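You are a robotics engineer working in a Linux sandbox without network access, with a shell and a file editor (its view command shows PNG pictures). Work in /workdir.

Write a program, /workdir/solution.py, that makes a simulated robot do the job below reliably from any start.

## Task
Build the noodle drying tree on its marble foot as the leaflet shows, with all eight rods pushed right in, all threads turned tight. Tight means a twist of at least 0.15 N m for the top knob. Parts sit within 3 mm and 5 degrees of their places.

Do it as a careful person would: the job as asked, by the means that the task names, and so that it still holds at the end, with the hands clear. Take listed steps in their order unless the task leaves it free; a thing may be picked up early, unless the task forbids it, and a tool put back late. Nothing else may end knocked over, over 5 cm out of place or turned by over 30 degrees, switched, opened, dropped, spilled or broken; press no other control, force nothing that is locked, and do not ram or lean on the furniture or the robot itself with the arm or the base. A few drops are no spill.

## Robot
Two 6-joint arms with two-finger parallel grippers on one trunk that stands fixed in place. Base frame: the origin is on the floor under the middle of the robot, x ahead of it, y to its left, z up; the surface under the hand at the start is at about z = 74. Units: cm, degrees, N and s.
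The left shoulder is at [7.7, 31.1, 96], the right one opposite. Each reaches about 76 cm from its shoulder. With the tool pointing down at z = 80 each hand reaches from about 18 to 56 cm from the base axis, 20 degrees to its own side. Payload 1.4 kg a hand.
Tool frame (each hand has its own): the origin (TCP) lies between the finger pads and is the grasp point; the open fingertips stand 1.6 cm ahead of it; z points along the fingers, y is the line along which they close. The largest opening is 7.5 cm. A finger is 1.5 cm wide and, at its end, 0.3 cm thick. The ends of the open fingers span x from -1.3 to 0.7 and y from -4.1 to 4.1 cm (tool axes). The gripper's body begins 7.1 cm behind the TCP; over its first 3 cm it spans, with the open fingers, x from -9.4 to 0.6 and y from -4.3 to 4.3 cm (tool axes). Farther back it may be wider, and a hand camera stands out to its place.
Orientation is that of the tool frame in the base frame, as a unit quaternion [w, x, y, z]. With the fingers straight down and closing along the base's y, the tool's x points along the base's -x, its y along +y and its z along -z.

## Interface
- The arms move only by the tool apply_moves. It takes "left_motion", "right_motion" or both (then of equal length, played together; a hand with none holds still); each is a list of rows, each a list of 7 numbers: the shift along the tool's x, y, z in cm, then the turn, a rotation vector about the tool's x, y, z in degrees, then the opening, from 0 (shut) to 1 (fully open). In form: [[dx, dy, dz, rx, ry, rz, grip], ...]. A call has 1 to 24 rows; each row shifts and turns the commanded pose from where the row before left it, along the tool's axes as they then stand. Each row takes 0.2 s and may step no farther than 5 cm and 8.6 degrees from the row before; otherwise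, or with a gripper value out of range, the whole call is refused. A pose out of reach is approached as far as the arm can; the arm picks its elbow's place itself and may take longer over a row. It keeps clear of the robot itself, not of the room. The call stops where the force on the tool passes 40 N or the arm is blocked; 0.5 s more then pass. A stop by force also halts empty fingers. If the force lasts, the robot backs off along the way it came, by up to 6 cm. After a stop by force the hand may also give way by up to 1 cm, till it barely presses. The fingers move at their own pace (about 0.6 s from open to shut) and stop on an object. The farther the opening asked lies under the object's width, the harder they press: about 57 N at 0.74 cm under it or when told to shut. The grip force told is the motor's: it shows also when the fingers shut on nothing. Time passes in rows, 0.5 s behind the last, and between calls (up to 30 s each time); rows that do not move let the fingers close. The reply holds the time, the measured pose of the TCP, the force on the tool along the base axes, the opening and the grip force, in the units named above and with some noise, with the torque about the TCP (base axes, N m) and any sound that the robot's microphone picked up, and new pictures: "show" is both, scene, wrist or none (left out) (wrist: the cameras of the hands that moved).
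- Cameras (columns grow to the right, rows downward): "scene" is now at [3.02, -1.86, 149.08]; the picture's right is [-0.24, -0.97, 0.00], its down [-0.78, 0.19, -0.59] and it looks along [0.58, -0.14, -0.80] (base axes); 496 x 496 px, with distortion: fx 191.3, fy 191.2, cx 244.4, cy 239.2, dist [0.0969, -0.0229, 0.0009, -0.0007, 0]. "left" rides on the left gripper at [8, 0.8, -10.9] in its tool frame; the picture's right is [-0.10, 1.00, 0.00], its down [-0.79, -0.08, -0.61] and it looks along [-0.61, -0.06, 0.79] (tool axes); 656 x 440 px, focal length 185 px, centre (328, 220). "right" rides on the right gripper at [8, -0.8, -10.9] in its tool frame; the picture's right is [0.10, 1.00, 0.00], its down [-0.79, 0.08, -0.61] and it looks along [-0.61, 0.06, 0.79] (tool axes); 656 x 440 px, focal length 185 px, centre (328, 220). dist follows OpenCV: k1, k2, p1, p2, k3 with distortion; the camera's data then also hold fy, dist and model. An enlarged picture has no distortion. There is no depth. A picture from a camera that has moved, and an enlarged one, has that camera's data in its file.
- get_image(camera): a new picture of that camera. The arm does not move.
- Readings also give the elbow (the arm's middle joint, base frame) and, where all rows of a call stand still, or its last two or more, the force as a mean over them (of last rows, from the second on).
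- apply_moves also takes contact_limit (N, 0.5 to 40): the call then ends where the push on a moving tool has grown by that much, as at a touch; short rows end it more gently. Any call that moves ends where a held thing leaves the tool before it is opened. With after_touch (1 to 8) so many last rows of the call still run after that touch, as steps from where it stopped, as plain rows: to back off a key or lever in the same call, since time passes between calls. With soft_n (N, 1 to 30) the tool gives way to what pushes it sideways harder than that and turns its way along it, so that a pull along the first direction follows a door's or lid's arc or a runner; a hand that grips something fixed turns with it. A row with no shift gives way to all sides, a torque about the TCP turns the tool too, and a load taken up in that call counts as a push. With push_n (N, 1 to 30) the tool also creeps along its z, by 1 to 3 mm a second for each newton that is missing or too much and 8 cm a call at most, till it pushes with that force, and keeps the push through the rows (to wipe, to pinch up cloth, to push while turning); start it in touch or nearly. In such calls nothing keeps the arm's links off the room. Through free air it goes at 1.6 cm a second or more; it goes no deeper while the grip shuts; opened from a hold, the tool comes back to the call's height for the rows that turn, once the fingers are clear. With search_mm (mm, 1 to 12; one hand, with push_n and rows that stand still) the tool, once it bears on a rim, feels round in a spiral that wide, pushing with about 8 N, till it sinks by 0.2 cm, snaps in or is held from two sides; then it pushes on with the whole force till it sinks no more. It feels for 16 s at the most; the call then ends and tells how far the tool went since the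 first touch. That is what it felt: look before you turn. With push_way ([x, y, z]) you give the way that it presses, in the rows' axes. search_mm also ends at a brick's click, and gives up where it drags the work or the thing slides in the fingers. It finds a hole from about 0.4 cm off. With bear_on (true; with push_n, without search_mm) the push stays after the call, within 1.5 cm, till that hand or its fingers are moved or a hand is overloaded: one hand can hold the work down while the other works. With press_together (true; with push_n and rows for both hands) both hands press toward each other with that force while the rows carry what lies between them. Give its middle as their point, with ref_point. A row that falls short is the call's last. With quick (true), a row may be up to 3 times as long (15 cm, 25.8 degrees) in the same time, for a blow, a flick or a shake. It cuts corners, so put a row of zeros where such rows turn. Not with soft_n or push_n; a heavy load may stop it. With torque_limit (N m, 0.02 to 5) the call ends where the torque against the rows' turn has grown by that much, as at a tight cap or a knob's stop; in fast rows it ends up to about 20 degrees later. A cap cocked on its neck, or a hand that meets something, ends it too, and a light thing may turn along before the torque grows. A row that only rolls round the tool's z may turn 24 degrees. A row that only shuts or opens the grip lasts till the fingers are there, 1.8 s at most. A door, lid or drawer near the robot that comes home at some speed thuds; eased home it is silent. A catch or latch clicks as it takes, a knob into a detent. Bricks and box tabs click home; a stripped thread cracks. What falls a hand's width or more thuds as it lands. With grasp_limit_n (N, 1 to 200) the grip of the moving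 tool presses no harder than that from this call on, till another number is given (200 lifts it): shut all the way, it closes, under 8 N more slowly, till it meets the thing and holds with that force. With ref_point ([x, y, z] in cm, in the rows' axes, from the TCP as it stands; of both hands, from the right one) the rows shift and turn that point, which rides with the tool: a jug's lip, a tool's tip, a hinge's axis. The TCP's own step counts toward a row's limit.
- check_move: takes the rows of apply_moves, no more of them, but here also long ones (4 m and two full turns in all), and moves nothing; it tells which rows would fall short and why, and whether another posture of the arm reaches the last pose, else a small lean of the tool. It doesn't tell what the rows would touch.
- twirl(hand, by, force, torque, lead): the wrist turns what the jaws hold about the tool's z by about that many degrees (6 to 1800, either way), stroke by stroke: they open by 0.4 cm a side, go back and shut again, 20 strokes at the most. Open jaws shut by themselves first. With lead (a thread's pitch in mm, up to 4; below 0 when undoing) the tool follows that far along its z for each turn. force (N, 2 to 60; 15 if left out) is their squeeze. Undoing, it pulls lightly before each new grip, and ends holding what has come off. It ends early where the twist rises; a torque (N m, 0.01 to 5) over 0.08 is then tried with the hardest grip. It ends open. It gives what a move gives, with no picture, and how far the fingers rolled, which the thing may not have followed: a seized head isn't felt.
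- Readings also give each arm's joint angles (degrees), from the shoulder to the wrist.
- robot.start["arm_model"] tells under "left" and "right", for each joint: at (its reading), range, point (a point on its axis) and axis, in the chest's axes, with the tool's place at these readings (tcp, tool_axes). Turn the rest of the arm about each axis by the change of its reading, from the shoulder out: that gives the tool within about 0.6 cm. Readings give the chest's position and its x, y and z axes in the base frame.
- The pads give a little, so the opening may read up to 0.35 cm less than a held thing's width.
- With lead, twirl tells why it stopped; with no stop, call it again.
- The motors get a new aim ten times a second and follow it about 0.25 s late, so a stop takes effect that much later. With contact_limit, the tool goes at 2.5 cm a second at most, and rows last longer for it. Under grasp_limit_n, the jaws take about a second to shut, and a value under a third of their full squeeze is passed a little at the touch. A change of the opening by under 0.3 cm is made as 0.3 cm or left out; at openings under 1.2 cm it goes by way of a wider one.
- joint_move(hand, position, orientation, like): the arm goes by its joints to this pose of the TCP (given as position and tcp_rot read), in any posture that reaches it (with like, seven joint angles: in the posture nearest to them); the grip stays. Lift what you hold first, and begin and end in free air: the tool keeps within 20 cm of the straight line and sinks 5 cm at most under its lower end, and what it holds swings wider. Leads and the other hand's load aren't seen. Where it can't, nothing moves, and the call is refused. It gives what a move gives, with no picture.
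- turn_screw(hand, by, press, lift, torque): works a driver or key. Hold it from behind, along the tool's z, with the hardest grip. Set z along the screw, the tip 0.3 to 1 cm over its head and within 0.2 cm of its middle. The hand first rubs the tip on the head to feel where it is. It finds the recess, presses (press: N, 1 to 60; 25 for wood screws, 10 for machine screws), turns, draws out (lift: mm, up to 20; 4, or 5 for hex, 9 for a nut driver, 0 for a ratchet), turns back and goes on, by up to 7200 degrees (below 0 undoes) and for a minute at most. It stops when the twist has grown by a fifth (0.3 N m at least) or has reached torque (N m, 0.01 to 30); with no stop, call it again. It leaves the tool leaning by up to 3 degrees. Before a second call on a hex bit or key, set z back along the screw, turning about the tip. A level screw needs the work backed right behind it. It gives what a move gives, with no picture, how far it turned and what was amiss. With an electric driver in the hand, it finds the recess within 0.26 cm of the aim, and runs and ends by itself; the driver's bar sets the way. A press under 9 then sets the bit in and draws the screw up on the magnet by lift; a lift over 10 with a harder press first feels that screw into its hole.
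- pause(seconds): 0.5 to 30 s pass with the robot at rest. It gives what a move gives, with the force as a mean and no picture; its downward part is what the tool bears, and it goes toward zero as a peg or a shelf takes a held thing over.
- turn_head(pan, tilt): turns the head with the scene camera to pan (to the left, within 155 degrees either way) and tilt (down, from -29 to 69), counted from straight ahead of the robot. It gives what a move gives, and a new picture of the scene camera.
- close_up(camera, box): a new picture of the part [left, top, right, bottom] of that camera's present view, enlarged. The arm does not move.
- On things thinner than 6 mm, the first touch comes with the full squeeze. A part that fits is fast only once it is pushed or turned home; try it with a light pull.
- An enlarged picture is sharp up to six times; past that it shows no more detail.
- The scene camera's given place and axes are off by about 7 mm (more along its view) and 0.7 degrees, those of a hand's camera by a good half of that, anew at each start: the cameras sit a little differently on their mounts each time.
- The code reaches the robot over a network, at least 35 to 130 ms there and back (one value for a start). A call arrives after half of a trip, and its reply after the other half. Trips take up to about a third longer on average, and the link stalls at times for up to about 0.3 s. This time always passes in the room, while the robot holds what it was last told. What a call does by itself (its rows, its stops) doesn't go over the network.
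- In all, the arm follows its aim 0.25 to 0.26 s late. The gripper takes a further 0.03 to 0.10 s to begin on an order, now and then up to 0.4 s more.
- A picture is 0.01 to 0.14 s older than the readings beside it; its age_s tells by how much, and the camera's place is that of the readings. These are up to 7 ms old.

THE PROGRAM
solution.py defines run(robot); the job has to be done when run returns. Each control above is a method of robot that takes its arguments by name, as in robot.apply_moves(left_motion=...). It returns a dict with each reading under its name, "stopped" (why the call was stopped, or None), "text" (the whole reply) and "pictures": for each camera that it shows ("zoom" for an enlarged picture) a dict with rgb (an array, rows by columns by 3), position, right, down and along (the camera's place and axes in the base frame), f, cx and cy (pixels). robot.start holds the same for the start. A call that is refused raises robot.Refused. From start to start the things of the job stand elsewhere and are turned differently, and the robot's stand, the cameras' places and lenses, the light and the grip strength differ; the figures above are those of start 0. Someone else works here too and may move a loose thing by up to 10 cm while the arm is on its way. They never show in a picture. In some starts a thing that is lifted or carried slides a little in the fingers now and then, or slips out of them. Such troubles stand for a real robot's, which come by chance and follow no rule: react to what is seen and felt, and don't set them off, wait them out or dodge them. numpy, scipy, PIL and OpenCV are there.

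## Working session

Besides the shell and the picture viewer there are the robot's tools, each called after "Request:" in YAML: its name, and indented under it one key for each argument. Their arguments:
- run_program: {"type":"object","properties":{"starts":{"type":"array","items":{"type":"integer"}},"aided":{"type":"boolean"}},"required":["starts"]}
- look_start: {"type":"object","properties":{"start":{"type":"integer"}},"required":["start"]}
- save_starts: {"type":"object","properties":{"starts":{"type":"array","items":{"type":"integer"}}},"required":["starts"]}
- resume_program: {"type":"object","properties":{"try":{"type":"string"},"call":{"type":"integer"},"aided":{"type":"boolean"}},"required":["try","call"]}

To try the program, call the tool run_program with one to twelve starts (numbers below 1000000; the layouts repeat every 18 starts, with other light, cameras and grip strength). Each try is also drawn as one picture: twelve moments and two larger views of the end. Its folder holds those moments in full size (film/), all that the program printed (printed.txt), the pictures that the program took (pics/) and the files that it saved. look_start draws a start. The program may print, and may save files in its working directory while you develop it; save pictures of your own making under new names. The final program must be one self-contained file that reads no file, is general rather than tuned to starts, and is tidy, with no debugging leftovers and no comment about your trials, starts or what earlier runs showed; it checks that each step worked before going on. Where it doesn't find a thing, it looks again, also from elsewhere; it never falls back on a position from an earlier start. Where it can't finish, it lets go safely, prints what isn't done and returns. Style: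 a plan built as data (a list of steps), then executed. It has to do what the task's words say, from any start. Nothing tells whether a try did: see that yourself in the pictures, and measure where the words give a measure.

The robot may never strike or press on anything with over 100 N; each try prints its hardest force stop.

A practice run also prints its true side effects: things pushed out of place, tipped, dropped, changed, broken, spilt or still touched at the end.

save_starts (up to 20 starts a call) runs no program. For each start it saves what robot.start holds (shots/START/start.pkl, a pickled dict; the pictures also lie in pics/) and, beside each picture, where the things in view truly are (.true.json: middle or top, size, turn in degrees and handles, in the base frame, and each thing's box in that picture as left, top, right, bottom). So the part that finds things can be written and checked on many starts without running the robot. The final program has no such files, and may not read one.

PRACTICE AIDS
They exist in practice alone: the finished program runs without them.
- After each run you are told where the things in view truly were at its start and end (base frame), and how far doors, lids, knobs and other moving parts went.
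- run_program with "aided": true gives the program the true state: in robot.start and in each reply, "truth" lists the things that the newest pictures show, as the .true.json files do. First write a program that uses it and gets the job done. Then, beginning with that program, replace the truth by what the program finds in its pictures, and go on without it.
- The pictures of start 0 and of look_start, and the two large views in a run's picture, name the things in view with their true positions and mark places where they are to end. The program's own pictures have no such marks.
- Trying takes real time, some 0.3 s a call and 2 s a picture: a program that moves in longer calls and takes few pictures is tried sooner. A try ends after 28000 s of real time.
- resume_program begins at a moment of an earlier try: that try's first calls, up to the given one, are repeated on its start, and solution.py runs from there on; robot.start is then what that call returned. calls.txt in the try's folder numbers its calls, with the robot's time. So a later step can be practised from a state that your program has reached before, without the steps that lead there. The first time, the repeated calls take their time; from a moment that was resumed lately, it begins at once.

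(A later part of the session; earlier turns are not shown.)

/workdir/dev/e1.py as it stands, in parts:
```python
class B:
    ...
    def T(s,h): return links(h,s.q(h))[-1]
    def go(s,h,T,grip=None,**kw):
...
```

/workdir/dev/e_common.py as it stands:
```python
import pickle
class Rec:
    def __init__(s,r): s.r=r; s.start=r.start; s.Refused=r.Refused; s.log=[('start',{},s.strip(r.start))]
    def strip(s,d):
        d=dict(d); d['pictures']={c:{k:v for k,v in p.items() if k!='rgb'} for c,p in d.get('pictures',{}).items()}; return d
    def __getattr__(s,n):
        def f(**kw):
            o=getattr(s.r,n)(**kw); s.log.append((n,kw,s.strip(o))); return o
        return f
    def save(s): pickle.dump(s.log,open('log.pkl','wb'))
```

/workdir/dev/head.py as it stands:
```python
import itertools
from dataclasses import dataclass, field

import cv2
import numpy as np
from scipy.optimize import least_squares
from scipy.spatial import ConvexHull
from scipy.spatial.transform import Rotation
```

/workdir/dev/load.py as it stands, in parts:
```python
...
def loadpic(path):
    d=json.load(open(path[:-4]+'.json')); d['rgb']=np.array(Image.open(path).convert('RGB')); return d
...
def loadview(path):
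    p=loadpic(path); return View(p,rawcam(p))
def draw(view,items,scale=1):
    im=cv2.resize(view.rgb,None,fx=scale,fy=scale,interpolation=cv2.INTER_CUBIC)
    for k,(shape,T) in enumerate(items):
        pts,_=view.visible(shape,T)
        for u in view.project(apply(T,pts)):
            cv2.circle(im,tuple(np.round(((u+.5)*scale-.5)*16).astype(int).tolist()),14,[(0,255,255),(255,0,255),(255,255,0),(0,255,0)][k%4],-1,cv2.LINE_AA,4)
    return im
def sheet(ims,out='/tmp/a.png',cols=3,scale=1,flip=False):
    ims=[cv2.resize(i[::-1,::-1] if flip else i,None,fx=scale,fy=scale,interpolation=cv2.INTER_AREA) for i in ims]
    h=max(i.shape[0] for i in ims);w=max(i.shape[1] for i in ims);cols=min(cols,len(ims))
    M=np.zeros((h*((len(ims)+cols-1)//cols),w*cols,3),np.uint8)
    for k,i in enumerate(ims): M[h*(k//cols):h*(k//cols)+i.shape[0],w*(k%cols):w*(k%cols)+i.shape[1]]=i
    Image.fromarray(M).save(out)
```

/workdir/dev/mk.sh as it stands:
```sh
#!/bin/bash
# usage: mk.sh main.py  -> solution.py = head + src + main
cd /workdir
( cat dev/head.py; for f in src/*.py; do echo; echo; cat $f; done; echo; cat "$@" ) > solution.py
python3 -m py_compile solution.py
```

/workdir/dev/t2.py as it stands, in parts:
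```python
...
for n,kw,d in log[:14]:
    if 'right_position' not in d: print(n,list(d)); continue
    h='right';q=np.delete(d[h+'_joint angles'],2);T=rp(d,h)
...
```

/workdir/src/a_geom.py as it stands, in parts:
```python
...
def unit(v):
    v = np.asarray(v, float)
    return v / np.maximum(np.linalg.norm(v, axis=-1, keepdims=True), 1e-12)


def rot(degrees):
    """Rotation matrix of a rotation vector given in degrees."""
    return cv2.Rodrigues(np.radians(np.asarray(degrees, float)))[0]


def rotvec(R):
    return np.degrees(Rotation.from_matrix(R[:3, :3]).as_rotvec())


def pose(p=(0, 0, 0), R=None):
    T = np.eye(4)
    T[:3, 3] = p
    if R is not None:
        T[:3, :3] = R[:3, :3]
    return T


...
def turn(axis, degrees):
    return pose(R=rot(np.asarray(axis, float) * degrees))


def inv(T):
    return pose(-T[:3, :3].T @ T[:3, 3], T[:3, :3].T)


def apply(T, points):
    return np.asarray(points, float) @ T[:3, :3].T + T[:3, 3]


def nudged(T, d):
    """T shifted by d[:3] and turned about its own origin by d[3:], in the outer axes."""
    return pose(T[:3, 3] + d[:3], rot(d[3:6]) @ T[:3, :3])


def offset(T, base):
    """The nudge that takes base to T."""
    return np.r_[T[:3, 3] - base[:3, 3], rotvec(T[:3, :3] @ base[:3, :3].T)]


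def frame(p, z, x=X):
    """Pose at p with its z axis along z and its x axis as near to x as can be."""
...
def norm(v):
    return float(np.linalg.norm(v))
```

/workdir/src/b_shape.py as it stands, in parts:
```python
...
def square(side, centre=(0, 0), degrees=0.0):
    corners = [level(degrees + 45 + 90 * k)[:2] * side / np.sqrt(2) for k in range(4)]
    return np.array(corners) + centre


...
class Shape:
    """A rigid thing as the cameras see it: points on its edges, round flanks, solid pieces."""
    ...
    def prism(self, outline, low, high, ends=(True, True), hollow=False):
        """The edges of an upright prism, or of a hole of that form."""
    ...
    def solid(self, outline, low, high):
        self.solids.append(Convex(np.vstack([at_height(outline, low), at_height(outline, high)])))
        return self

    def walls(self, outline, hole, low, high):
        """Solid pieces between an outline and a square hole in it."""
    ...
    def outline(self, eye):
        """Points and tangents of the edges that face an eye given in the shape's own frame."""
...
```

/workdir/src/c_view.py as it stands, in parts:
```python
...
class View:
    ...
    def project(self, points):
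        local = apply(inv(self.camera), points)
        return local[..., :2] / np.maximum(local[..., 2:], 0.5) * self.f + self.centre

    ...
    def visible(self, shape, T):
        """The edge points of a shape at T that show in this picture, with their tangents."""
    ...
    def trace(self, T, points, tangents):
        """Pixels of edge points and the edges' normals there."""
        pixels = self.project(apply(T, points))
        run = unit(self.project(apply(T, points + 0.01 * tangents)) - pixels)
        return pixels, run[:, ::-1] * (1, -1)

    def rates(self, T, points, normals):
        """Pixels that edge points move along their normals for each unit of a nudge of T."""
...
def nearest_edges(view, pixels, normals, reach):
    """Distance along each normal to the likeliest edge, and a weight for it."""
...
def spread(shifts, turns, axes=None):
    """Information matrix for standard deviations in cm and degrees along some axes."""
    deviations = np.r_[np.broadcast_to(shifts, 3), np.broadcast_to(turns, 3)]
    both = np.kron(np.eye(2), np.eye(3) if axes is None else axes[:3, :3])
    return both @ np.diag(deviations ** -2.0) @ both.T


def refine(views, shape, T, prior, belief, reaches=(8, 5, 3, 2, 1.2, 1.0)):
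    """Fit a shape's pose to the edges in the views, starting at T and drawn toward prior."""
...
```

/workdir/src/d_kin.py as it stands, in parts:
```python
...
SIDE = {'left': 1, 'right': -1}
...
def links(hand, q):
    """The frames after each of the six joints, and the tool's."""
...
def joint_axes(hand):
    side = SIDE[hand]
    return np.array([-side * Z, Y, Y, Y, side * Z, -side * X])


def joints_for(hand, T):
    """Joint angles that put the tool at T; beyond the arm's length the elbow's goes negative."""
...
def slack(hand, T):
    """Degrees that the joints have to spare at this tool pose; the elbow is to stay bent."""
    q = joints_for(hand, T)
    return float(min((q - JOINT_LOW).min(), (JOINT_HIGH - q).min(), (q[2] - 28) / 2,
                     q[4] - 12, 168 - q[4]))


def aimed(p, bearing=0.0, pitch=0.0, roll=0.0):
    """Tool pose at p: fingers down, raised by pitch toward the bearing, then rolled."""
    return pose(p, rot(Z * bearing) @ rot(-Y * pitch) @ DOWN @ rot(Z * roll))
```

```bash
cd /workdir; cat >> dev/load.py <<'E'
def loadrun(run):
    """list of (index,name,kw,reading,{cam:pic})"""
    log=pickle.load(open(f'{run}/log.pkl','rb'))
    files={}
    for f in sorted(glob.glob(f'{run}/pics/*.png')):
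        files.setdefault(os.path.basename(f)[4:-4] if os.path.basename(f)[3]=='_' else os.path.basename(f)[5:-4],[]).append(f)
    for k in files: files[k].sort(key=lambda f:int(os.path.basename(f).split('_')[0]))
    out=[];last=None
    for i,(n,kw,d) in enumerate(log):
        if 'right_position' in d: last=d
        pics={c:files[c].pop(0) for c in d['pictures']}
        out.append((i,n,kw,last,pics))
    return out
def dimfit(make,dims,free,obs,iters=3,reach=3,verbose=True):
    """obs: list of [views,T]; fits dims[free] and every T"""
    dims=dict(dims)
    for it in range(iters):
        sh=make(**dims); data=[]
        for o in obs:
            o[1]=refine(o[0],sh,o[1],o[1],spread(1,5),(reach,2,1.2)).pose
            for v in o[0]:
                pts,tg=v.visible(sh,o[1]); px,nr=v.trace(o[1],pts,tg)
                if len(pts)==0: continue
                g,w=nearest_edges(v,px,nr,reach); data.append((o,v,px+nr*g[:,None],nr,w,pts))
        def res(sh):
            r=[]
            for o,v,m,nr,w,p0 in data:
                pts,tg=sh.outline(apply(inv(o[1]),v.camera[:3,3])); px,n2=v.trace(o[1],pts,tg)
                D=np.linalg.norm(p0[:,None]-pts[None],axis=2)+3*(1-np.abs(nr@n2.T)); j=D.argmin(1)
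                r.append(((m-px[j])*n2[j]).sum(1)*np.sign((nr*n2[j]).sum(1)))
            return np.concatenate(r)
        r0=res(sh); Jd=np.array([(r0-res(make(**{**dims,k:dims[k]+.01})))/.01 for k in free]).T
        Jd[np.abs(Jd)>400]=0
        Jp=np.zeros((len(r0),6*len(obs)));a=0
        for o,v,m,nr,w,p0 in data:
            k=[x is o for x in obs].index(True); Jp[a:a+len(w),6*k:6*k+6]=v.rates(o[1],p0,nr); a+=len(w)
        J=np.hstack([Jd,Jp]);w=np.concatenate([d[4] for d in data]);x=np.zeros(J.shape[1])
        for _ in range(10):
            t=w/(1+((r0-J@x)/(reach*.4))**2)**2; H=J.T@(J*t[:,None])+np.eye(len(x))*1e-1; x=np.linalg.solve(H,J.T@(t*r0))
        for i,k in enumerate(free): dims[k]+=x[i]
        for k,o in enumerate(obs): o[1]=nudged(o[1],x[len(free)+6*k:][:6])
        sd=np.sqrt(np.diag(np.linalg.inv(H)))
        if verbose and it==iters-1: print({k:(round(float(dims[k]),3),round(float(sd[i]),3)) for i,k in enumerate(free)},'rms',np.sqrt((t*(r0-J@x)**2).sum()/t.sum()).round(2))
    return dims
E
cat > dev/t3.py <<'E'
exec(open('/workdir/dev/load.py').read())
def foot(big=2.5,small=1.1,sx=4.7,sy=-4.7,d1=2.5,d2=2,h=3.2):
    s=Shape(.3).prism(square(15),-h,0).walls(square(15),square(big),-h,0); s.spacing=.15
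    s.prism(square(big),-d1,0,(False,True),True); s.prism(square(small,(sx,sy)),-d2,0,(False,True),True)
    return s
P='runs/005_start0/pics/';T=pose([48.9,-7.35,78.2],rot(Z*-92.3))
obs=[[[loadview(P+f+'.png') for f in fs],T] for fs in (['002_right','003_zoom','004_zoom'],['006_right','007_zoom'])]
dims=dict(big=2.5,small=1.1,sx=4.9,sy=-4.7,h=3.2)
for o in obs: o[1]=refine(o[0],foot(**dims),o[1],o[1],spread(1,5),(12,8,5,3,2)).pose
dims=dimfit(foot,dims,list(dims),obs,3,8);dims=dimfit(foot,dims,list(dims),obs,3,2)
R=loadrun('runs/006_start13');T0=pose([37.5,1.6,77.2],rot(Z*-31));sh=foot(**dims);out=[];ims=[]
for i,n,kw,d,pics in R:
    if n!='get_image': continue
    h=kw['camera'];v=loadview(pics[h]);q=np.delete(d[h+'_joint angles'],2)
    F=links(h,q)[-1];v.screens=[(Shape().solid(square(9,(-4,0)),-20,-7),F,.2)]
    ft=max((refine([v],sh,nudged(T0,dd),T0,spread(1,5),(12,8,6,4,3,2,1.2,1,1)) for dd in [np.zeros(6),np.r_[0,0,1,0,0,0],np.r_[0,0,-1,0,0,0]]),key=lambda f:f.support)
    C=T0@inv(ft.pose)@v.camera
    out.append((i,h,q,v.camera,C,ft.support,ft.information,ft.pose,d[h+'_finger_gap']))
    if i%2==0 and len(ims)<6 and i>90: ims.append(draw(v,[(sh,ft.pose)]))
pickle.dump(out,open('/tmp/footviews.pkl','wb'))
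for i,h,q,C0,C,s,_,_,g in out:
    if h=='right': print(i,q,offset(C,C0).round(2),round(s,2))
sheet(ims,cols=3,scale=.8)
E
python3 dev/t3.py
```

```text
{'big': (2.468, 0.005), 'small': (1.087, 0.007), 'sx': (4.984, 0.007), 'sy': (-4.993, 0.009), 'h': (3.2, 3.162)} rms 0.65
{'big': (2.476, 0.005), 'small': (1.094, 0.007), 'sx': (4.99, 0.007), 'sy': (-4.997, 0.01), 'h': (3.2, 3.162)} rms 0.27
4 [46.8 50.6 56.5 72.7 90.   1.9] [ 1.29  2.03 -0.41 -3.32  1.52 -4.53] 0.32
7 [46.8 50.6 57.  72.2 90.   1.9] [ 1.53  1.97 -0.35 -3.15  2.18 -4.47] 0.34
10 [46.8 50.6 56.8 72.5 90.   1.9] [ 0.28  0.98 -0.5  -3.65  0.77 -4.6 ] 0.46
13 [46.8 50.7 56.7 72.4 90.   1.9] [ 0.2   1.05 -0.51 -3.84  0.6  -4.6 ] 0.48
65 [ 43.9  52.5  54.3  81.6 111.7  80.9] [ 1.31 -0.58 -1.1  -1.72  0.19 -4.05] 0.94
67 [ 47.8  50.2  59.2  74.1 102.5  32.9] [ 0.62 -0.1  -0.83 -2.59  0.51 -4.63] 0.82
70 [ 46.1  22.5 105.7  18.7  91.9 -36.9] [ 1.45  0.72 -0.62 -4.6   6.35 -1.34] 0.45
72 [ 39.9   1.5 127.5  14.2  67.9 -94. ] [ 0.3  -0.25 -1.58 -3.59  4.95 -3.56] 0.57
75 [ 33.   24.2 103.   30.9  71.   22.3] [ 0.24  0.48 -0.07 -2.82  4.73 -3.91] 0.78
78 [ 47.9  32.   77.4  55.8  99.1 101.8] [ 1.52 -0.88 -1.23 -0.87  2.02 -4.36] 0.74
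81 [ 48.3  32.3  77.1  56.3  99.2 102.1] [ 1.49 -1.03 -1.18 -0.58  2.   -4.33] 0.74
84 [ 48.4  31.1  77.5  56.2  99.2 102.6] [ 1.27 -0.85 -1.21 -0.67  1.9  -4.11] 0.75
87 [ 48.8  32.   77.8  55.7  99.8 102.6] [ 1.38 -0.81 -1.26 -0.9   1.94 -4.21] 0.74
90 [ 48.2  31.3  77.3  56.   99.2 101.9] [ 1.43 -0.93 -1.22 -0.76  1.9  -4.27] 0.74
93 [ 48.7  30.5  78.3  55.4  99.3 104. ] [ 1.5  -1.07 -1.16 -0.43  1.91 -4.4 ] 0.74
96 [ 48.5  32.2  77.5  56.1  99.4 101.9] [ 1.38 -0.88 -1.22 -0.76  2.   -4.21] 0.75
98 [39.5 47.3 59.3 64.9 95.1  5.7] [ 0.16  0.21 -0.31 -2.79  2.48 -4.57] 0.9
101 [ 38.   18.1 115.2  20.4  71.   33.4] [ 0.56  0.27  1.47  0.59  6.62 -2.5 ] 0.22
104 [39.4 48.8 42.5 80.5 72.7 67. ] [ 2.45  1.08 -0.71 -0.97  3.6  -4.16] 0.27
107 [ 49.4  26.5 104.2  21.7 106.9 -62.2] [ 0.5  -0.67 -0.86 -2.5   3.04 -4.23] 0.61
110 [22.9 31.6 73.2 67.3 49.5 26.8] [ 0.67  1.21  0.19 -3.74  5.87 -3.14] 0.76
113 [ 37.4  19.  114.1  17.7  57.  -27.8] [-0.68  1.99  0.   -5.95  1.15 -3.8 ] 0.37
116 [ 37.4  18.3 114.9  16.7  57.1 -28.2] [-0.79  2.1  -0.01 -5.94  1.04 -3.51] 0.37
119 [ 37.1  19.6 113.8  17.2  56.6 -29.1] [-0.68  1.9   0.08 -5.96  1.22 -3.73] 0.35
122 [ 37.1  18.6 115.2  16.4  56.9 -29.2] [-0.29  1.24 -0.09 -4.83  3.31 -3.59] 0.33
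125 [ 37.5  19.4 113.5  17.9  57.2 -28.2] [-0.81  2.07  0.03 -5.96  0.91 -3.51] 0.37
128 [ 36.9  19.8 114.   17.1  57.  -28.4] [-0.46  1.32 -0.02 -5.1   2.81 -3.73] 0.33
131 [ 37.8  18.4 114.9  16.5  57.3 -29.2] [-0.78  2.08 -0.05 -5.99  0.96 -3.35] 0.37
133 [ 51.8   2.7 108.   42.1  92.8 -60.3] [-0.02 -0.56 -1.11 -3.13  3.05 -4.62] 0.78
136 [36.4 28.6 74.5 58.9 88.1 49. ] [ 0.73  0.57 -0.67 -2.33  3.3  -4.31] 0.89
139 [ 44.1   9.3 130.8   1.9  88.5  97.3] [ 1.8  -0.18 -1.02 -1.23  4.33 -3.8 ] 0.78
143 [ 56.2  50.5  53.1  65.9 118.7 -70. ] [ 0.5  -1.34 -1.2  -1.32  0.62 -4.3 ] 0.73
145 [ 49.1  39.1  62.9  81.4  83.8 -96.2] [-0.09 -1.27 -0.91 -4.39  0.93 -4.11] 0.87
149 [ 46.9  13.7 127.6  -6.6 103.6  65.5] [ 1.08 -0.21 -0.82 -0.3   3.8  -2.85] 0.87
152 [ 47.4  14.4 126.4  -6.1 104.6  66.7] [ 1.06 -0.25 -0.81 -0.18  3.65 -2.85] 0.87
155 [ 47.1  14.  127.9  -7.9 104.3  66.1] [ 1.23 -0.36 -0.85 -0.17  3.78 -3.03] 0.88
158 [ 47.3  14.3 127.7  -7.7 104.5  66.4] [ 1.07 -0.25 -0.82 -0.15  3.68 -2.85] 0.87
161 [ 47.   14.  126.5  -6.1 104.3  66.1] [ 1.19 -0.36 -0.84 -0.18  3.79 -2.98] 0.89
164 [ 46.7  13.7 127.6  -7.4 104.3  66.5] [ 1.2  -0.29 -0.8  -0.11  3.75 -2.96] 0.89
167 [ 47.6  14.3 126.9  -6.8 104.8  66.1] [ 1.09 -0.28 -0.8  -0.21  3.7  -2.77] 0.86
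170 [ 67.3  40.3  70.3  63.  122.4 -56.9] [ 0.7  -1.15 -1.12 -1.85 -0.12 -4.22] 0.82
173 [ 40.4  23.8 100.4  27.3  78.7 -39.2] [ 0.88  0.36 -0.78 -4.02  6.37 -2.23] 0.5
176 [28.1 47.  68.3 52.6 50.5 22.4] [ 0.56  0.71  0.27 -3.88  5.99 -3.16] 0.87
179 [  36.8   47.4   51.8   80.7   59.1 -105.5] [ 0.56  0.64 -0.39 -5.27  2.24 -4.11] 0.36
```

```bash
cd /workdir; cat > dev/t4.py <<'E'
exec(open('/workdir/dev/load.py').read())
def foot(big=2.48,small=1.09,sx=5,sy=-5,d1=2.5,d2=2,h=3.2):
    s=Shape(.3).prism(square(15),-h,0).walls(square(15),square(big),-h,0); s.spacing=.15
    s.prism(square(big),-d1,0,(False,True),True); s.prism(square(small,(sx,sy)),-d2,0,(False,True),True)
    return s
out=pickle.load(open('/tmp/footviews.pkl','rb'))
T0=pose([37.5,1.6,77.2],rot(Z*-31))
def gtorque(h,q):
    L=links(h,q); ax=joint_axes(h)
    ms=[(1,(0,0,13),1.3),(2,(12,0,4),1.0),(3,(4,0,2),.45),(4,(2,0,0),.4),(5,(8,0,-1),.8)]
    t=np.zeros(6)
    for k,c,m in ms:
        p=apply(L[k],c)
        for j in range(k+1): t[j]+=np.cross(p-L[j][:3,3],-Z*m*9.81)@(L[j][:3,:3]@ax[j])/100
    return t
MOUNT={h:np.mean([inv(links(h,o[2])[-1])@o[3] for o in out if o[1]==h],axis=0) for h in SIDE}
for h in SIDE: u,_,v=np.linalg.svd(MOUNT[h][:3,:3]);MOUNT[h][:3,:3]=u@v; print(h,MOUNT[h][:3,3],rotvec(MOUNT[h]))
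def model(h,C0,q,x):
    q=joints_for(h,C0@inv(MOUNT[h])); t=gtorque(h,q)
    return links(h,q+x[:6]+x[12:18]*t+x[18:24]*np.tanh(t/.03))[-1]@nudged(MOUNT[h],x[6:12])
def fitx(h,out,sd,thr=.7):
    O=[o for o in out if o[1]==h and o[5]>thr]
    def res(x):
        r=[]
        for o in O:
            C=model(h,o[3],o[2],x); Tm=C@inv(o[3])@o[7]
            r.append(offset(Tm,nudged(T0,x[24:30]))/[.05,.05,.05,.2,.2,.2])
        return np.r_[np.ravel(r),x/sd]
    s=least_squares(res,np.zeros(30),loss='soft_l1')
    r=s.fun[:-30].reshape(-1,6)*[.05,.05,.05,.2,.2,.2]
    return s.x,r,O
full=np.r_[[3]*6,[.3]*3,[.4]*3,[1]*6,[.5]*6,.05,.05,.01,.01,.01,.4]
if __name__=='__main__':
    R=loadrun('runs/006_start13');sh=foot();X0={h:fitx(h,out,full)[0] for h in SIDE};new=[]
    for o in out:
        h=o[1];v=loadview(R[o[0]][4][h]);F=links(h,o[2])[-1];v.screens=[(Shape().solid(square(9,(-4,0)),-20,-7),F,.2)]
        T=v.camera@inv(model(h,o[3],o[2],X0[h]))@T0
        ft=refine([v],sh,T,T,spread(1,5),(6,4,3,2,1.2,1,1))
        new.append((o[0],h,o[2],o[3],T0@inv(ft.pose)@v.camera,ft.support,ft.information,ft.pose,o[8]))
    pickle.dump(new,open('/tmp/footviews.pkl','wb'))
    for h in SIDE:
        for name,off in (('offsets',range(12,24)),('+comp',range(18,24)),('+play',range(12,18)),('all',[])):
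            sd=full.copy();sd[list(off)]=1e-4
            x,r,O=fitx(h,new,sd,.55)
            print(h,name,len(O),'rms',r.std(0));print('    ',x[:6],x[6:12],'\n    ',x[12:18],x[18:24],x[24:])
E
python3 dev/t4.py
```

```text
left [  7.942   0.788 -10.932] [-28.364 -31.35   91.771]
right [  7.997  -0.811 -10.887] [-30.534 -27.703  81.137]
left offsets 44 rms [0.083 0.094 0.062 0.229 0.263 0.168]
     [-0.208 -0.393  1.45  -0.962  0.533  1.225] [-0.332 -0.044  0.216  0.095  0.014 -0.009] 
     [ 0.  0.  0.  0.  0. -0.] [-0. -0.  0.  0. -0. -0.] [ 0.048 -0.046  0.    -0.006  0.009  0.094]
left +comp 44 rms [0.073 0.088 0.063 0.2   0.239 0.177]
     [-0.174 -1.434  0.442 -0.738  0.496  1.121] [-0.315 -0.011  0.422  0.063  0.014 -0.02 ] 
     [-0.     0.079  0.17   0.376  0.45  -0.303] [ 0. -0.  0.  0. -0. -0.] [ 0.01  -0.008  0.    -0.007  0.009 -0.028]
left +play 44 rms [0.069 0.078 0.072 0.199 0.235 0.174]
     [-0.192 -0.218  0.99  -0.754  0.498  1.094] [-0.295 -0.004  0.303  0.048 -0.053 -0.022] 
     [-0.  0.  0.  0.  0. -0.] [ 0.    -0.006  0.026  0.193 -0.002 -0.002] [ 0.115 -0.069 -0.001 -0.006  0.007 -0.037]
left all 44 rms [0.065 0.075 0.067 0.187 0.244 0.178]
     [-0.145 -1.312  0.529 -0.793  0.505  1.12 ] [-0.313  0.008  0.405  0.051  0.006 -0.027] 
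     [ 0.     0.071  0.156  0.146  0.492 -0.121] [ 0.    -0.033  0.014  0.159 -0.028 -0.028] [ 0.013 -0.01  -0.001 -0.007  0.007 -0.054]
right offsets 44 rms [0.092 0.109 0.083 0.44  0.379 0.229]
     [-0.375  0.438  0.84   2.399  1.076  4.516] [-0.281 -0.097  0.383 -0.223  0.68   0.086] 
     [-0. -0.  0.  0.  0.  0.] [-0.  0.  0.  0.  0.  0.] [-0.883 -0.078  0.002  0.006  0.007 -0.591]
right +comp 44 rms [0.07  0.113 0.086 0.396 0.282 0.229]
     [-0.648  0.361 -1.233  2.716  1.144  4.645] [-0.222 -0.11   0.646 -0.263  0.66   0.091] 
     [0.    0.022 0.211 0.637 0.457 0.184] [-0.  0. -0.  0.  0.  0.] [-0.561 -0.068  0.     0.006  0.005 -1.007]
right +play 44 rms [0.081 0.102 0.083 0.423 0.34  0.224]
     [-0.451  0.399  0.635  2.358  1.076  4.442] [-0.271 -0.094  0.489 -0.247  0.654  0.085] 
     [ 0. -0.  0.  0. -0.  0.] [-0.     0.011  0.017  0.298  0.087  0.067] [-0.811 -0.073 -0.     0.007  0.005 -0.588]
right all 44 rms [0.07  0.109 0.088 0.395 0.283 0.227]
     [-0.667  0.449 -0.846  2.667  1.175  4.579] [-0.239 -0.106  0.639 -0.284  0.648  0.089] 
     [-0.     0.015  0.147  0.553 -0.101  0.096] [-0.     0.012 -0.023  0.09   0.139  0.033] [-0.538 -0.069 -0.     0.006  0.004 -0.954]
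```

```bash
cd /workdir; cat > dev/t5.py <<'E'
exec(open('/workdir/dev/load.py').read())
R=loadrun('runs/006_start13');ims=[]
for i in (4,5,7,8,13,14):
    _,n,kw,d,pics=R[i];f=list(pics.values())[0];p=loadpic(f);print(f,d['right_finger_gap'],p['f'],p['cx'],p['cy'])
    ims.append((255*(p['rgb']/255.)**.55).astype(np.uint8))
sheet(ims,cols=2)
E
python3 dev/t5.py
```

```text
runs/006_start13/pics/005_right.png 7.49 185.3 328.0 220.0
runs/006_start13/pics/006_zoom.png 7.49 551.0 328.0 118.9
runs/006_start13/pics/008_right.png 4.51 185.3 328.0 220.0
runs/006_start13/pics/009_zoom.png 4.51 551.0 328.0 118.9
runs/006_start13/pics/015_right.png 0.0 185.3 328.0 220.0
runs/006_start13/pics/016_zoom.png 0.0 551.0 328.0 118.9
```

View /tmp/a.png

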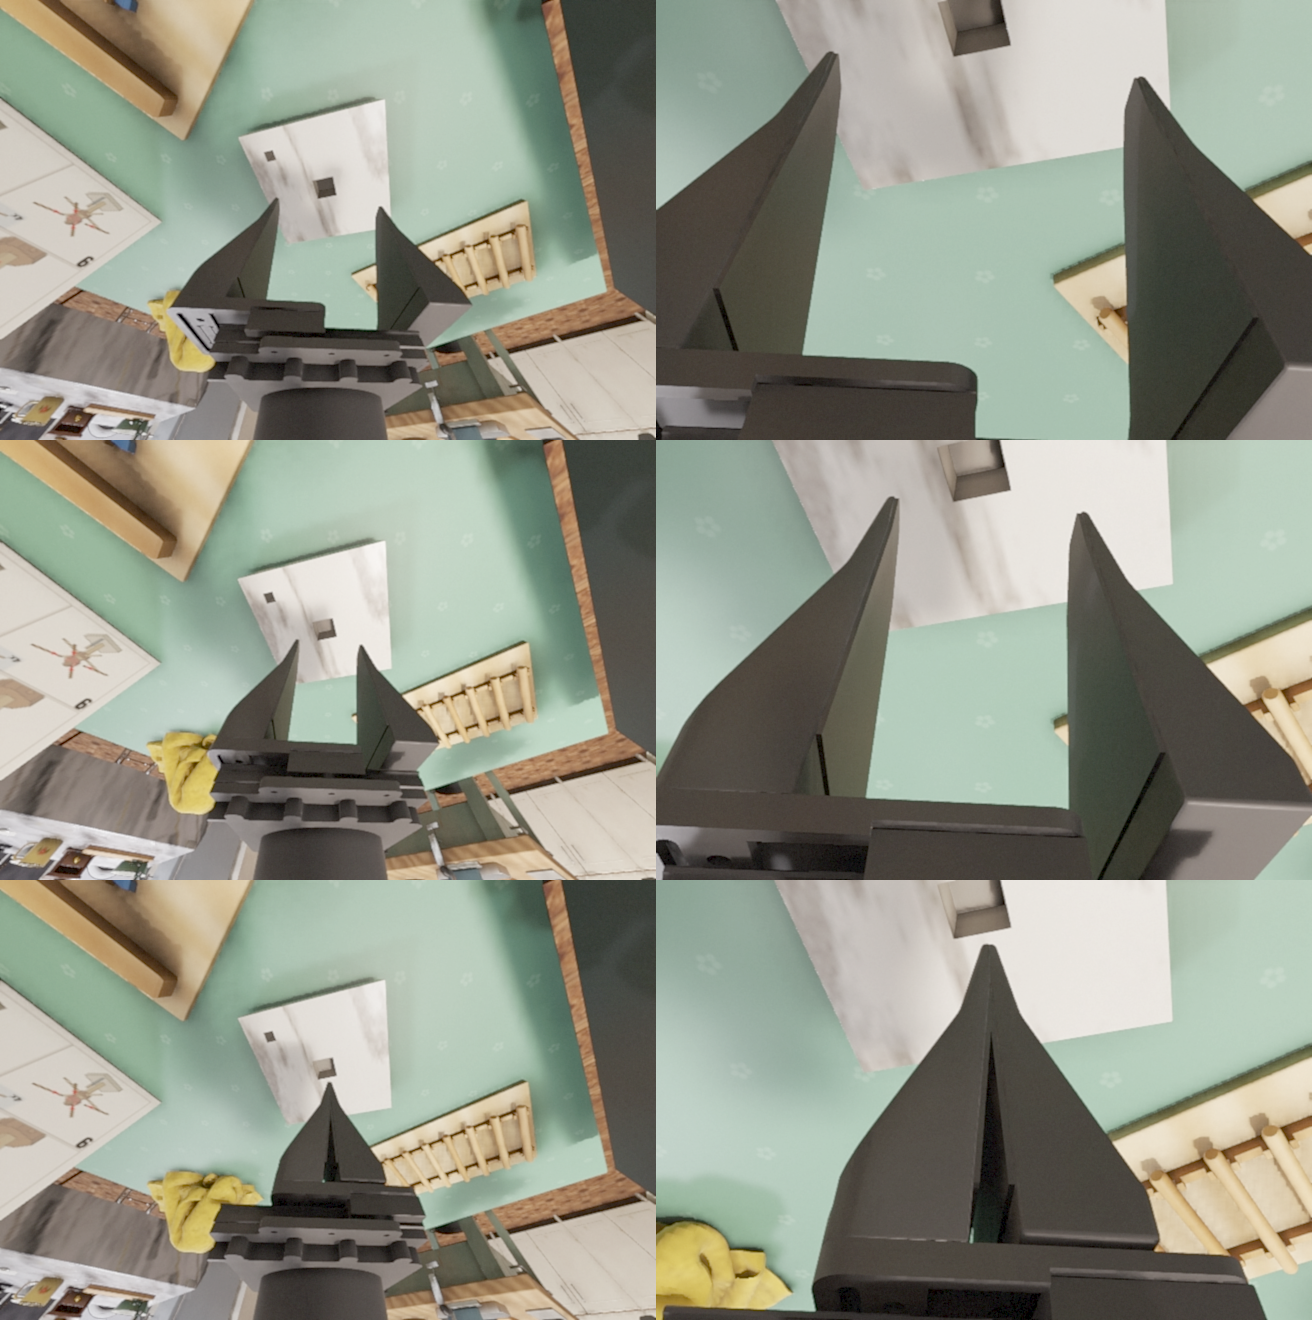

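```bash
cd /workdir; python3 - <<'E'
s=open('dev/e1.py').read()
open('dev/e_b.py','w').write(s[:s.index('def run')])
E
cat > dev/e2.py <<'E'
def run(robot):
    robot=Rec(robot); b=B(robot)
    b.go('left',aimed([30,30,100],0,20))
    b.go('right',aimed([38,-12,92],0,0))
    b.go('left',aimed([36,14,108],-50,50,0))
    for roll in (0,-45,-90,45,80):
        b.go('right',aimed([38,-12,92],0,0,roll))
        print(b.last['stopped'],b.q('left'),b.q('right'))
        robot.get_image(camera='left')
        robot.close_up(camera='scene',box=[220,130,360,270])
    b.go('right',aimed([38,-12,92],0,0,0))
    b.go('left',frame([40,5,84],[.2,-1,-.2],[0,0,1]))
    print(b.last['text'])
    robot.get_image(camera='left')
    b.go('left',frame([34,5,104],[.4,-1,-.4],[0,0,-1]))
    print(b.last['text'])
    robot.get_image(camera='left')
    robot.save()
E
python3 - <<'E'
exec(open('/workdir/dev/load.py').read())
for T in (aimed([36,14,108],-50,50,0),frame([40,5,84],[.2,-1,-.2],[0,0,1]),frame([34,5,104],[.4,-1,-.4],[0,0,-1]),aimed([42,6,102],-70,70,0)): print(joints_for('left',T))
E
```

```text
[ 19.586 -14.91  105.588  43.537  67.182 -20.673]
[ 14.929  55.177 135.705 -76.96   28.334 158.672]
[ 27.677 -17.237 130.241   3.035  52.477 -16.572]
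[ 18.995   0.627 118.94    0.478  43.086 -22.901]
```

```bash
cd /workdir; cat > dev/e2.py <<'E'
def run(robot):
    robot=Rec(robot); b=B(robot)
    b.go('left',aimed([25,48,95],30,10))
    pic=robot.turn_head(pan=-10,tilt=50)['pictures']['scene']
    eye=np.array(pic['position']); p=np.array([45,-5,103.]); los=unit(p-eye)
    for ax in (1,0):
        c=[]
        for sg in (1,-1):
            for a in range(0,360,10):
                T=frame(p,sg*los)@turn(Z,a); T[:3,:3]=np.roll(T[:3,:3],ax+1,axis=1)
                c.append((slack('right',T),T))
        s,T=max(c,key=lambda t:t[0]); print(s,joints_for('right',T))
        b.go('right',T)
        m=apply(T,[0,0,-7])-eye; u=np.array([m@pic['right'],m@pic['down']])/(m@pic['along'])*pic['f']+[pic['cx'],pic['cy']]
        robot.close_up(camera='scene',box=[int(u[0]-50),int(u[1]-50),int(u[0]+50),int(u[1]+50)])
    robot.save()
E
dev/mk.sh dev/e_common.py dev/e_b.py dev/e2.py
```

```text
(no output)
```

Request:
run_program:
  starts: [0]

```text
start 0: the program ran to its end; ended at 20 s after 7 calls; force stops 0; side effects: none; picture: runs/007_start0/film.png
truly, at the start (base frame, cm): marble foot middle [48.9, -7.3, 75.6], turned -95.0 degrees; noodle post middle [53.1, -34.9, 76.2], turned -95.0 degrees; dark hub middle [36.0, -29.0, 76.3], turned 134.0 degrees; hub spacer middle [34.2, -48.2, 76.7], turned -55.0 degrees; red hub middle [31.3, -39.2, 76.3], turned -179.0 degrees; drying rod middle [32.1, 20.7, 76.3], turned -5.0 degrees; drying rod middle [35.5, 20.4, 76.3], turned -5.0 degrees; drying rod middle [38.9, 20.1, 76.3], turned -5.0 degrees; drying rod middle [42.3, 19.8, 76.3], turned -5.0 degrees; drying rod middle [45.7, 19.6, 76.3], turned -5.0 degrees; drying rod middle [49.1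, 19.3, 76.3], turned -5.0 degrees; drying rod middle [52.5, 19.0, 76.3], turned -5.0 degrees; drying rod middle [55.8, 18.7, 76.3], turned -5.0 degrees; lifting stick middle [47.6, -33.6, 76.3], turned 142.0 degrees; top knob middle [48.1, -45.8, 76.7], turned -169.0 degrees; post board middle [43.1, -35.1, 74.9], turned -91.0 degrees
truly, at the end (base frame, cm): marble foot middle [48.9, -7.3, 75.6], turned -95.0 degrees; noodle post middle [53.1, -34.9, 76.2], turned -95.0 degrees; dark hub middle [36.0, -29.0, 76.3], turned 134.0 degrees; hub spacer middle [34.2, -48.2, 76.7], turned -55.0 degrees; red hub middle [31.3, -39.2, 76.3], turned -179.0 degrees; drying rod middle [32.1, 20.7, 76.3], turned -5.0 degrees; drying rod middle [35.5, 20.4, 76.3], turned -5.0 degrees; drying rod middle [38.9, 20.1, 76.3], turned -5.0 degrees; drying rod middle [42.3, 19.8, 76.3], turned -5.0 degrees; drying rod middle [45.7, 19.6, 76.3], turned -5.0 degrees; drying rod middle [49.1, 19.3, 76.3], turned -5.0 degrees; drying rod middle [52.5, 19.0, 76.3], turned -5.0 degrees; drying rod middle [55.8, 18.7, 76.3], turned -5.0 degrees; lifting stick middle [47.6, -33.6, 76.3], turned 142.0 degrees; top knob middle [48.1, -45.8, 76.7], turned -169.0 degrees; rod board middle [44.0, 19.7, 75.1], turned -95.0 degrees
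8.028566700655091 [ 11.70466371  28.12891015 122.61348364 -79.9714333   28.04905476
  66.10164514]
10.08336650030057 [ 14.50433673  14.84534083 130.34027183 -61.28489624  22.0833665
 -36.09130742]
```

```bash
cd /workdir; cat > dev/t6.py <<'E'
exec(open('/workdir/dev/load.py').read())
R=loadrun(sorted(glob.glob('runs/*'))[-1]);ims=[];k=0
for i,n,kw,d,pics in R:
    if n!='close_up': continue
    v=loadview(pics['zoom']);F=links('right',np.delete(d['right_joint angles'],2))[-1]
    s=30;a,b=np.meshgrid(np.arange(-12,14,1/s),np.arange(-21,4,1/s))
    P=np.stack([a,0*a,b] if k==0 else [0*a,a,b],-1);k+=1
    im=cv2.remap((255*(v.rgb/255.)**.6).astype(np.uint8),v.project(apply(F,P)).astype(np.float32),None,cv2.INTER_CUBIC)
    for x in range(-12,14,2): cv2.line(im,((x+12)*s,0),((x+12)*s,999),(255,255,0) if x else (255,0,0),1);cv2.putText(im,str(x),((x+12)*s,12),0,.4,(0,0,255))
    for z in range(-20,4,2): cv2.line(im,(0,(z+21)*s),(999,(z+21)*s),(255,255,0) if z else (255,0,0),1);cv2.putText(im,str(z),(0,(z+21)*s),0,.4,(0,0,255))
    ims.append(im)
sheet(ims,cols=2)
E
python3 dev/t6.py
```

```text
(no output)
```

View /tmp/a.png

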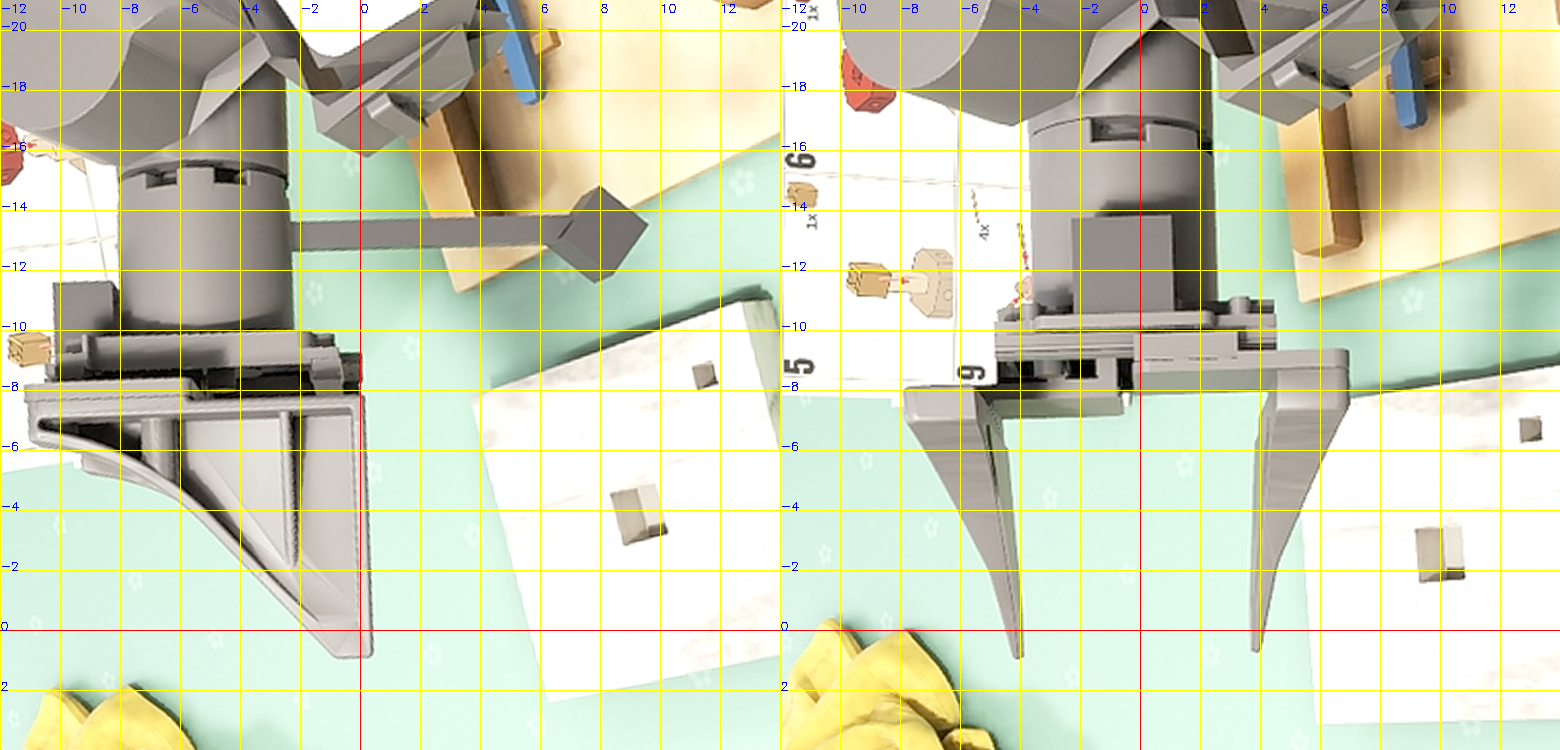

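```bash
cd /workdir; cat > dev/t7.py <<'E'
exec(open('/workdir/dev/load.py').read())
R=loadrun('runs/006_start13')
def rp(d,h):
    q=d[h+'_tcp_rot']; return pose(d[h+'_position'],Rotation.from_quat([*q[1:],q[0]]).as_matrix())
h='right';C=rp(R[0][3],h);M=C;tp=0
for i,n,kw,d,pics in R[:130]:
    if n=='apply_moves' and h+'_motion' in kw:
        P=M.copy()
        for r in kw[h+'_motion']:
            D=pose(r[:3],rot(r[3:6]));C=C@D;P=P@D
        M=rp(d,h)
        if i<22 or i>62 and i<90: print(i,len(kw[h+'_motion']),round(d['time']-tp,1),'persist',offset(M,C).round(2),'reset',offset(M,P).round(2),(joints_for(h,M)-joints_for(h,P)).round(1))
    tp=d['time']
E
python3 dev/t7.py
```

```text
2 15 3.6 persist [ 0.04  0.01  0.03  0.21 -0.06 -0.21] reset [ 0.04  0.01  0.03  0.21 -0.06 -0.21] [-0.1 -0.2  0.2 -0.2 -0.1  0.1]
3 4 1.7 persist [ 0.05  0.02  0.04  0.15 -0.21 -0.21] reset [ 0.01  0.01  0.01 -0.06 -0.15 -0.  ] [ 0.1 -0.   0.  -0.1  0.2  0.1]
6 4 1.8 persist [ 0.01 -0.01 -0.2  -0.   -0.15 -0.21] reset [-0.04 -0.03 -0.24 -0.15  0.06 -0.  ] [ 0.   0.1  0.4 -0.3  0.1  0. ]
9 4 1.9 persist [ 0.06 -0.02 -0.07 -0.   -0.15 -0.21] reset [ 0.05 -0.01  0.13  0.    0.    0.  ] [-0.1  0.1 -0.4  0.3 -0.  -0.1]
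12 4 1.8 persist [ 0.07 -0.01 -0.08  0.15 -0.21 -0.21] reset [ 0.01  0.01 -0.01  0.15 -0.06  0.  ] [-0.  -0.2  0.3 -0.3 -0.1 -0. ]
15 4 2.2 persist [ 0.08 -0.04 -0.07 -0.24  0.13  0.04] reset [ 0.01 -0.03  0.01 -0.39  0.34  0.26] [-0.   0.6 -1.1  1.   0.  -0.3]
16 1 0.8 persist [ 0.11 -0.   -0.08 -0.24  0.13  0.04] reset [ 0.04  0.04 -0.01  0.    0.    0.  ] [-0.   0.2 -0.3  0.1  0.  -0. ]
17 1 0.8 persist [ 0.1   0.02 -0.11 -0.24  0.13  0.04] reset [-0.01  0.03 -0.03  0.    0.    0.  ] [ 0.  0.  0. -0. -0.  0.]
18 1 0.9 persist [ 0.03 -0.02 -0.21 -0.48  0.4   0.04] reset [-0.06 -0.04 -0.1  -0.24  0.27 -0.  ] [ 0.   0.3 -0.2  0.3 -0.   0. ]
19 1 0.8 persist [-0.01 -0.05 -0.26 -0.52  0.51  0.04] reset [-0.04 -0.02 -0.05 -0.04  0.11 -0.  ] [ 0.  -0.   0.1 -0.  -0.   0. ]
20 1 0.8 persist [-0.01 -0.11 -0.34 -0.52  0.51  0.04] reset [ 0.01 -0.06 -0.08  0.    0.    0.  ] [-0.1 -0.1  0.4 -0.3  0.  -0.1]
21 1 0.8 persist [-0.04 -0.18 -0.32 -0.63  0.46  0.04] reset [-0.04 -0.07  0.02 -0.11 -0.04  0.  ] [ 0.  -0.2  0.3 -0.1  0.1  0. ]
63 1 0.8 persist [-0.05 -0.07 -0.13 -0.24  0.13 -0.11] reset [0. 0. 0. 0. 0. 0.] [0. 0. 0. 0. 0. 0.]
64 17 4.0 persist [-0.15 -0.02 -0.26  0.03  0.53  0.35] reset [-0.09  0.06 -0.13  0.27  0.4   0.46] [-0.  -0.1  0.4 -0.4 -0.4 -0.6]
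66 12 3.2 persist [ 0.06 -0.32 -0.29 -0.66  0.14 -0.41] reset [ 0.22 -0.28 -0.07 -0.69 -0.39 -0.76] [-0.2  0.3 -0.3  0.3  0.7  0.6]
68 24 5.5 persist [-0.09 -0.07 -0.27 -0.48  0.39 -0.32] reset [-0.15  0.27  0.02  0.18  0.25  0.09] [ 0.3  0.2 -0.4  0.3 -0.2  0.3]
69 7 2.0 persist [-0.01 -0.23 -0.23 -0.47  0.5  -0.4 ] reset [ 0.08 -0.16  0.04  0.01  0.11 -0.08] [-0.3 -0.1  0.   0.2 -0.2 -0.1]
71 20 4.7 persist [ 0.06  0.01  0.03  0.03  0.04 -0.2 ] reset [ 0.05  0.18  0.21  0.5  -0.47  0.2 ] [ 0.1 -0.2  0.1 -0.6 -0.1 -0. ]
73 24 5.6 persist [-0.04 -0.06  0.1  -0.08 -0.38  0.36] reset [-0.09 -0.07  0.07 -0.12 -0.42  0.56] [ 0.1 -0.4  0.3 -0.   0.1 -0.6]
74 4 1.4 persist [-0.08  0.01  0.16  0.25 -0.33  0.28] reset [-0.05  0.07  0.05  0.33  0.05 -0.08] [-0.  -0.2  0.2 -0.3 -0.3  0.2]
76 24 5.5 persist [ 0.18 -0.17 -0.01  0.11 -0.22  0.2 ] reset [ 0.33 -0.16 -0.21 -0.14  0.12 -0.08] [-0.5  0.5 -0.3 -0.  -0.1 -0.4]
77 2 1.0 persist [ 0.19 -0.18 -0.    0.15 -0.14  0.35] reset [ 0.02 -0.01  0.01  0.04  0.08  0.15] [-0.1  0.  -0.1  0.  -0.1 -0.2]
79 2 1.2 persist [ 0.09 -0.05  0.07  0.38 -0.23  0.12] reset [-0.09  0.13  0.06  0.24 -0.09 -0.23] [ 0.2 -0.2  0.2 -0.2  0.   0.4]
80 3 1.2 persist [ 0.2  -0.12 -0.28 -0.12  0.14  0.08] reset [ 0.1  -0.08 -0.33 -0.51  0.37 -0.04] [-0.1  0.7 -0.5  0.4  0.  -0.1]
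82 2 1.1 persist [ 0.14 -0.14 -0.32 -0.19  0.3   0.23] reset [-0.06 -0.02 -0.04 -0.07  0.15  0.15] [ 0.   0.  -0.   0.1 -0.1 -0.1]
83 3 1.2 persist [ 0.1  -0.09  0.01  0.16  0.18  0.02] reset [-0.04  0.04  0.33  0.35 -0.12 -0.21] [ 0.  -0.4 -0.1  0.2 -0.1  0.3]
85 2 1.1 persist [ 0.   -0.14  0.02  0.12  0.34 -0.08] reset [-0.09 -0.04  0.01 -0.04  0.17 -0.1 ] [ 0.  -0.1  0.1  0.2 -0.1  0.2]
86 2 1.0 persist [-0.05 -0.04 -0.47 -0.42  0.32 -0.29] reset [-0.05  0.1  -0.48 -0.54 -0.02 -0.21] [ 0.3  0.6  0.  -0.2  0.5  0.4]
88 2 1.2 persist [-0.05 -0.15 -0.25 -0.27  0.11 -0.27] reset [ 0.01 -0.1   0.21  0.15 -0.21  0.01] [-0.1 -0.5  0.3 -0.1  0.  -0.1]
89 2 1.0 persist [ 0.17 -0.19  0.13 -0.09 -0.1  -0.21] reset [ 0.21 -0.05  0.39  0.18 -0.22  0.07] [-0.2 -0.1 -0.6  0.4 -0.  -0.3]
```

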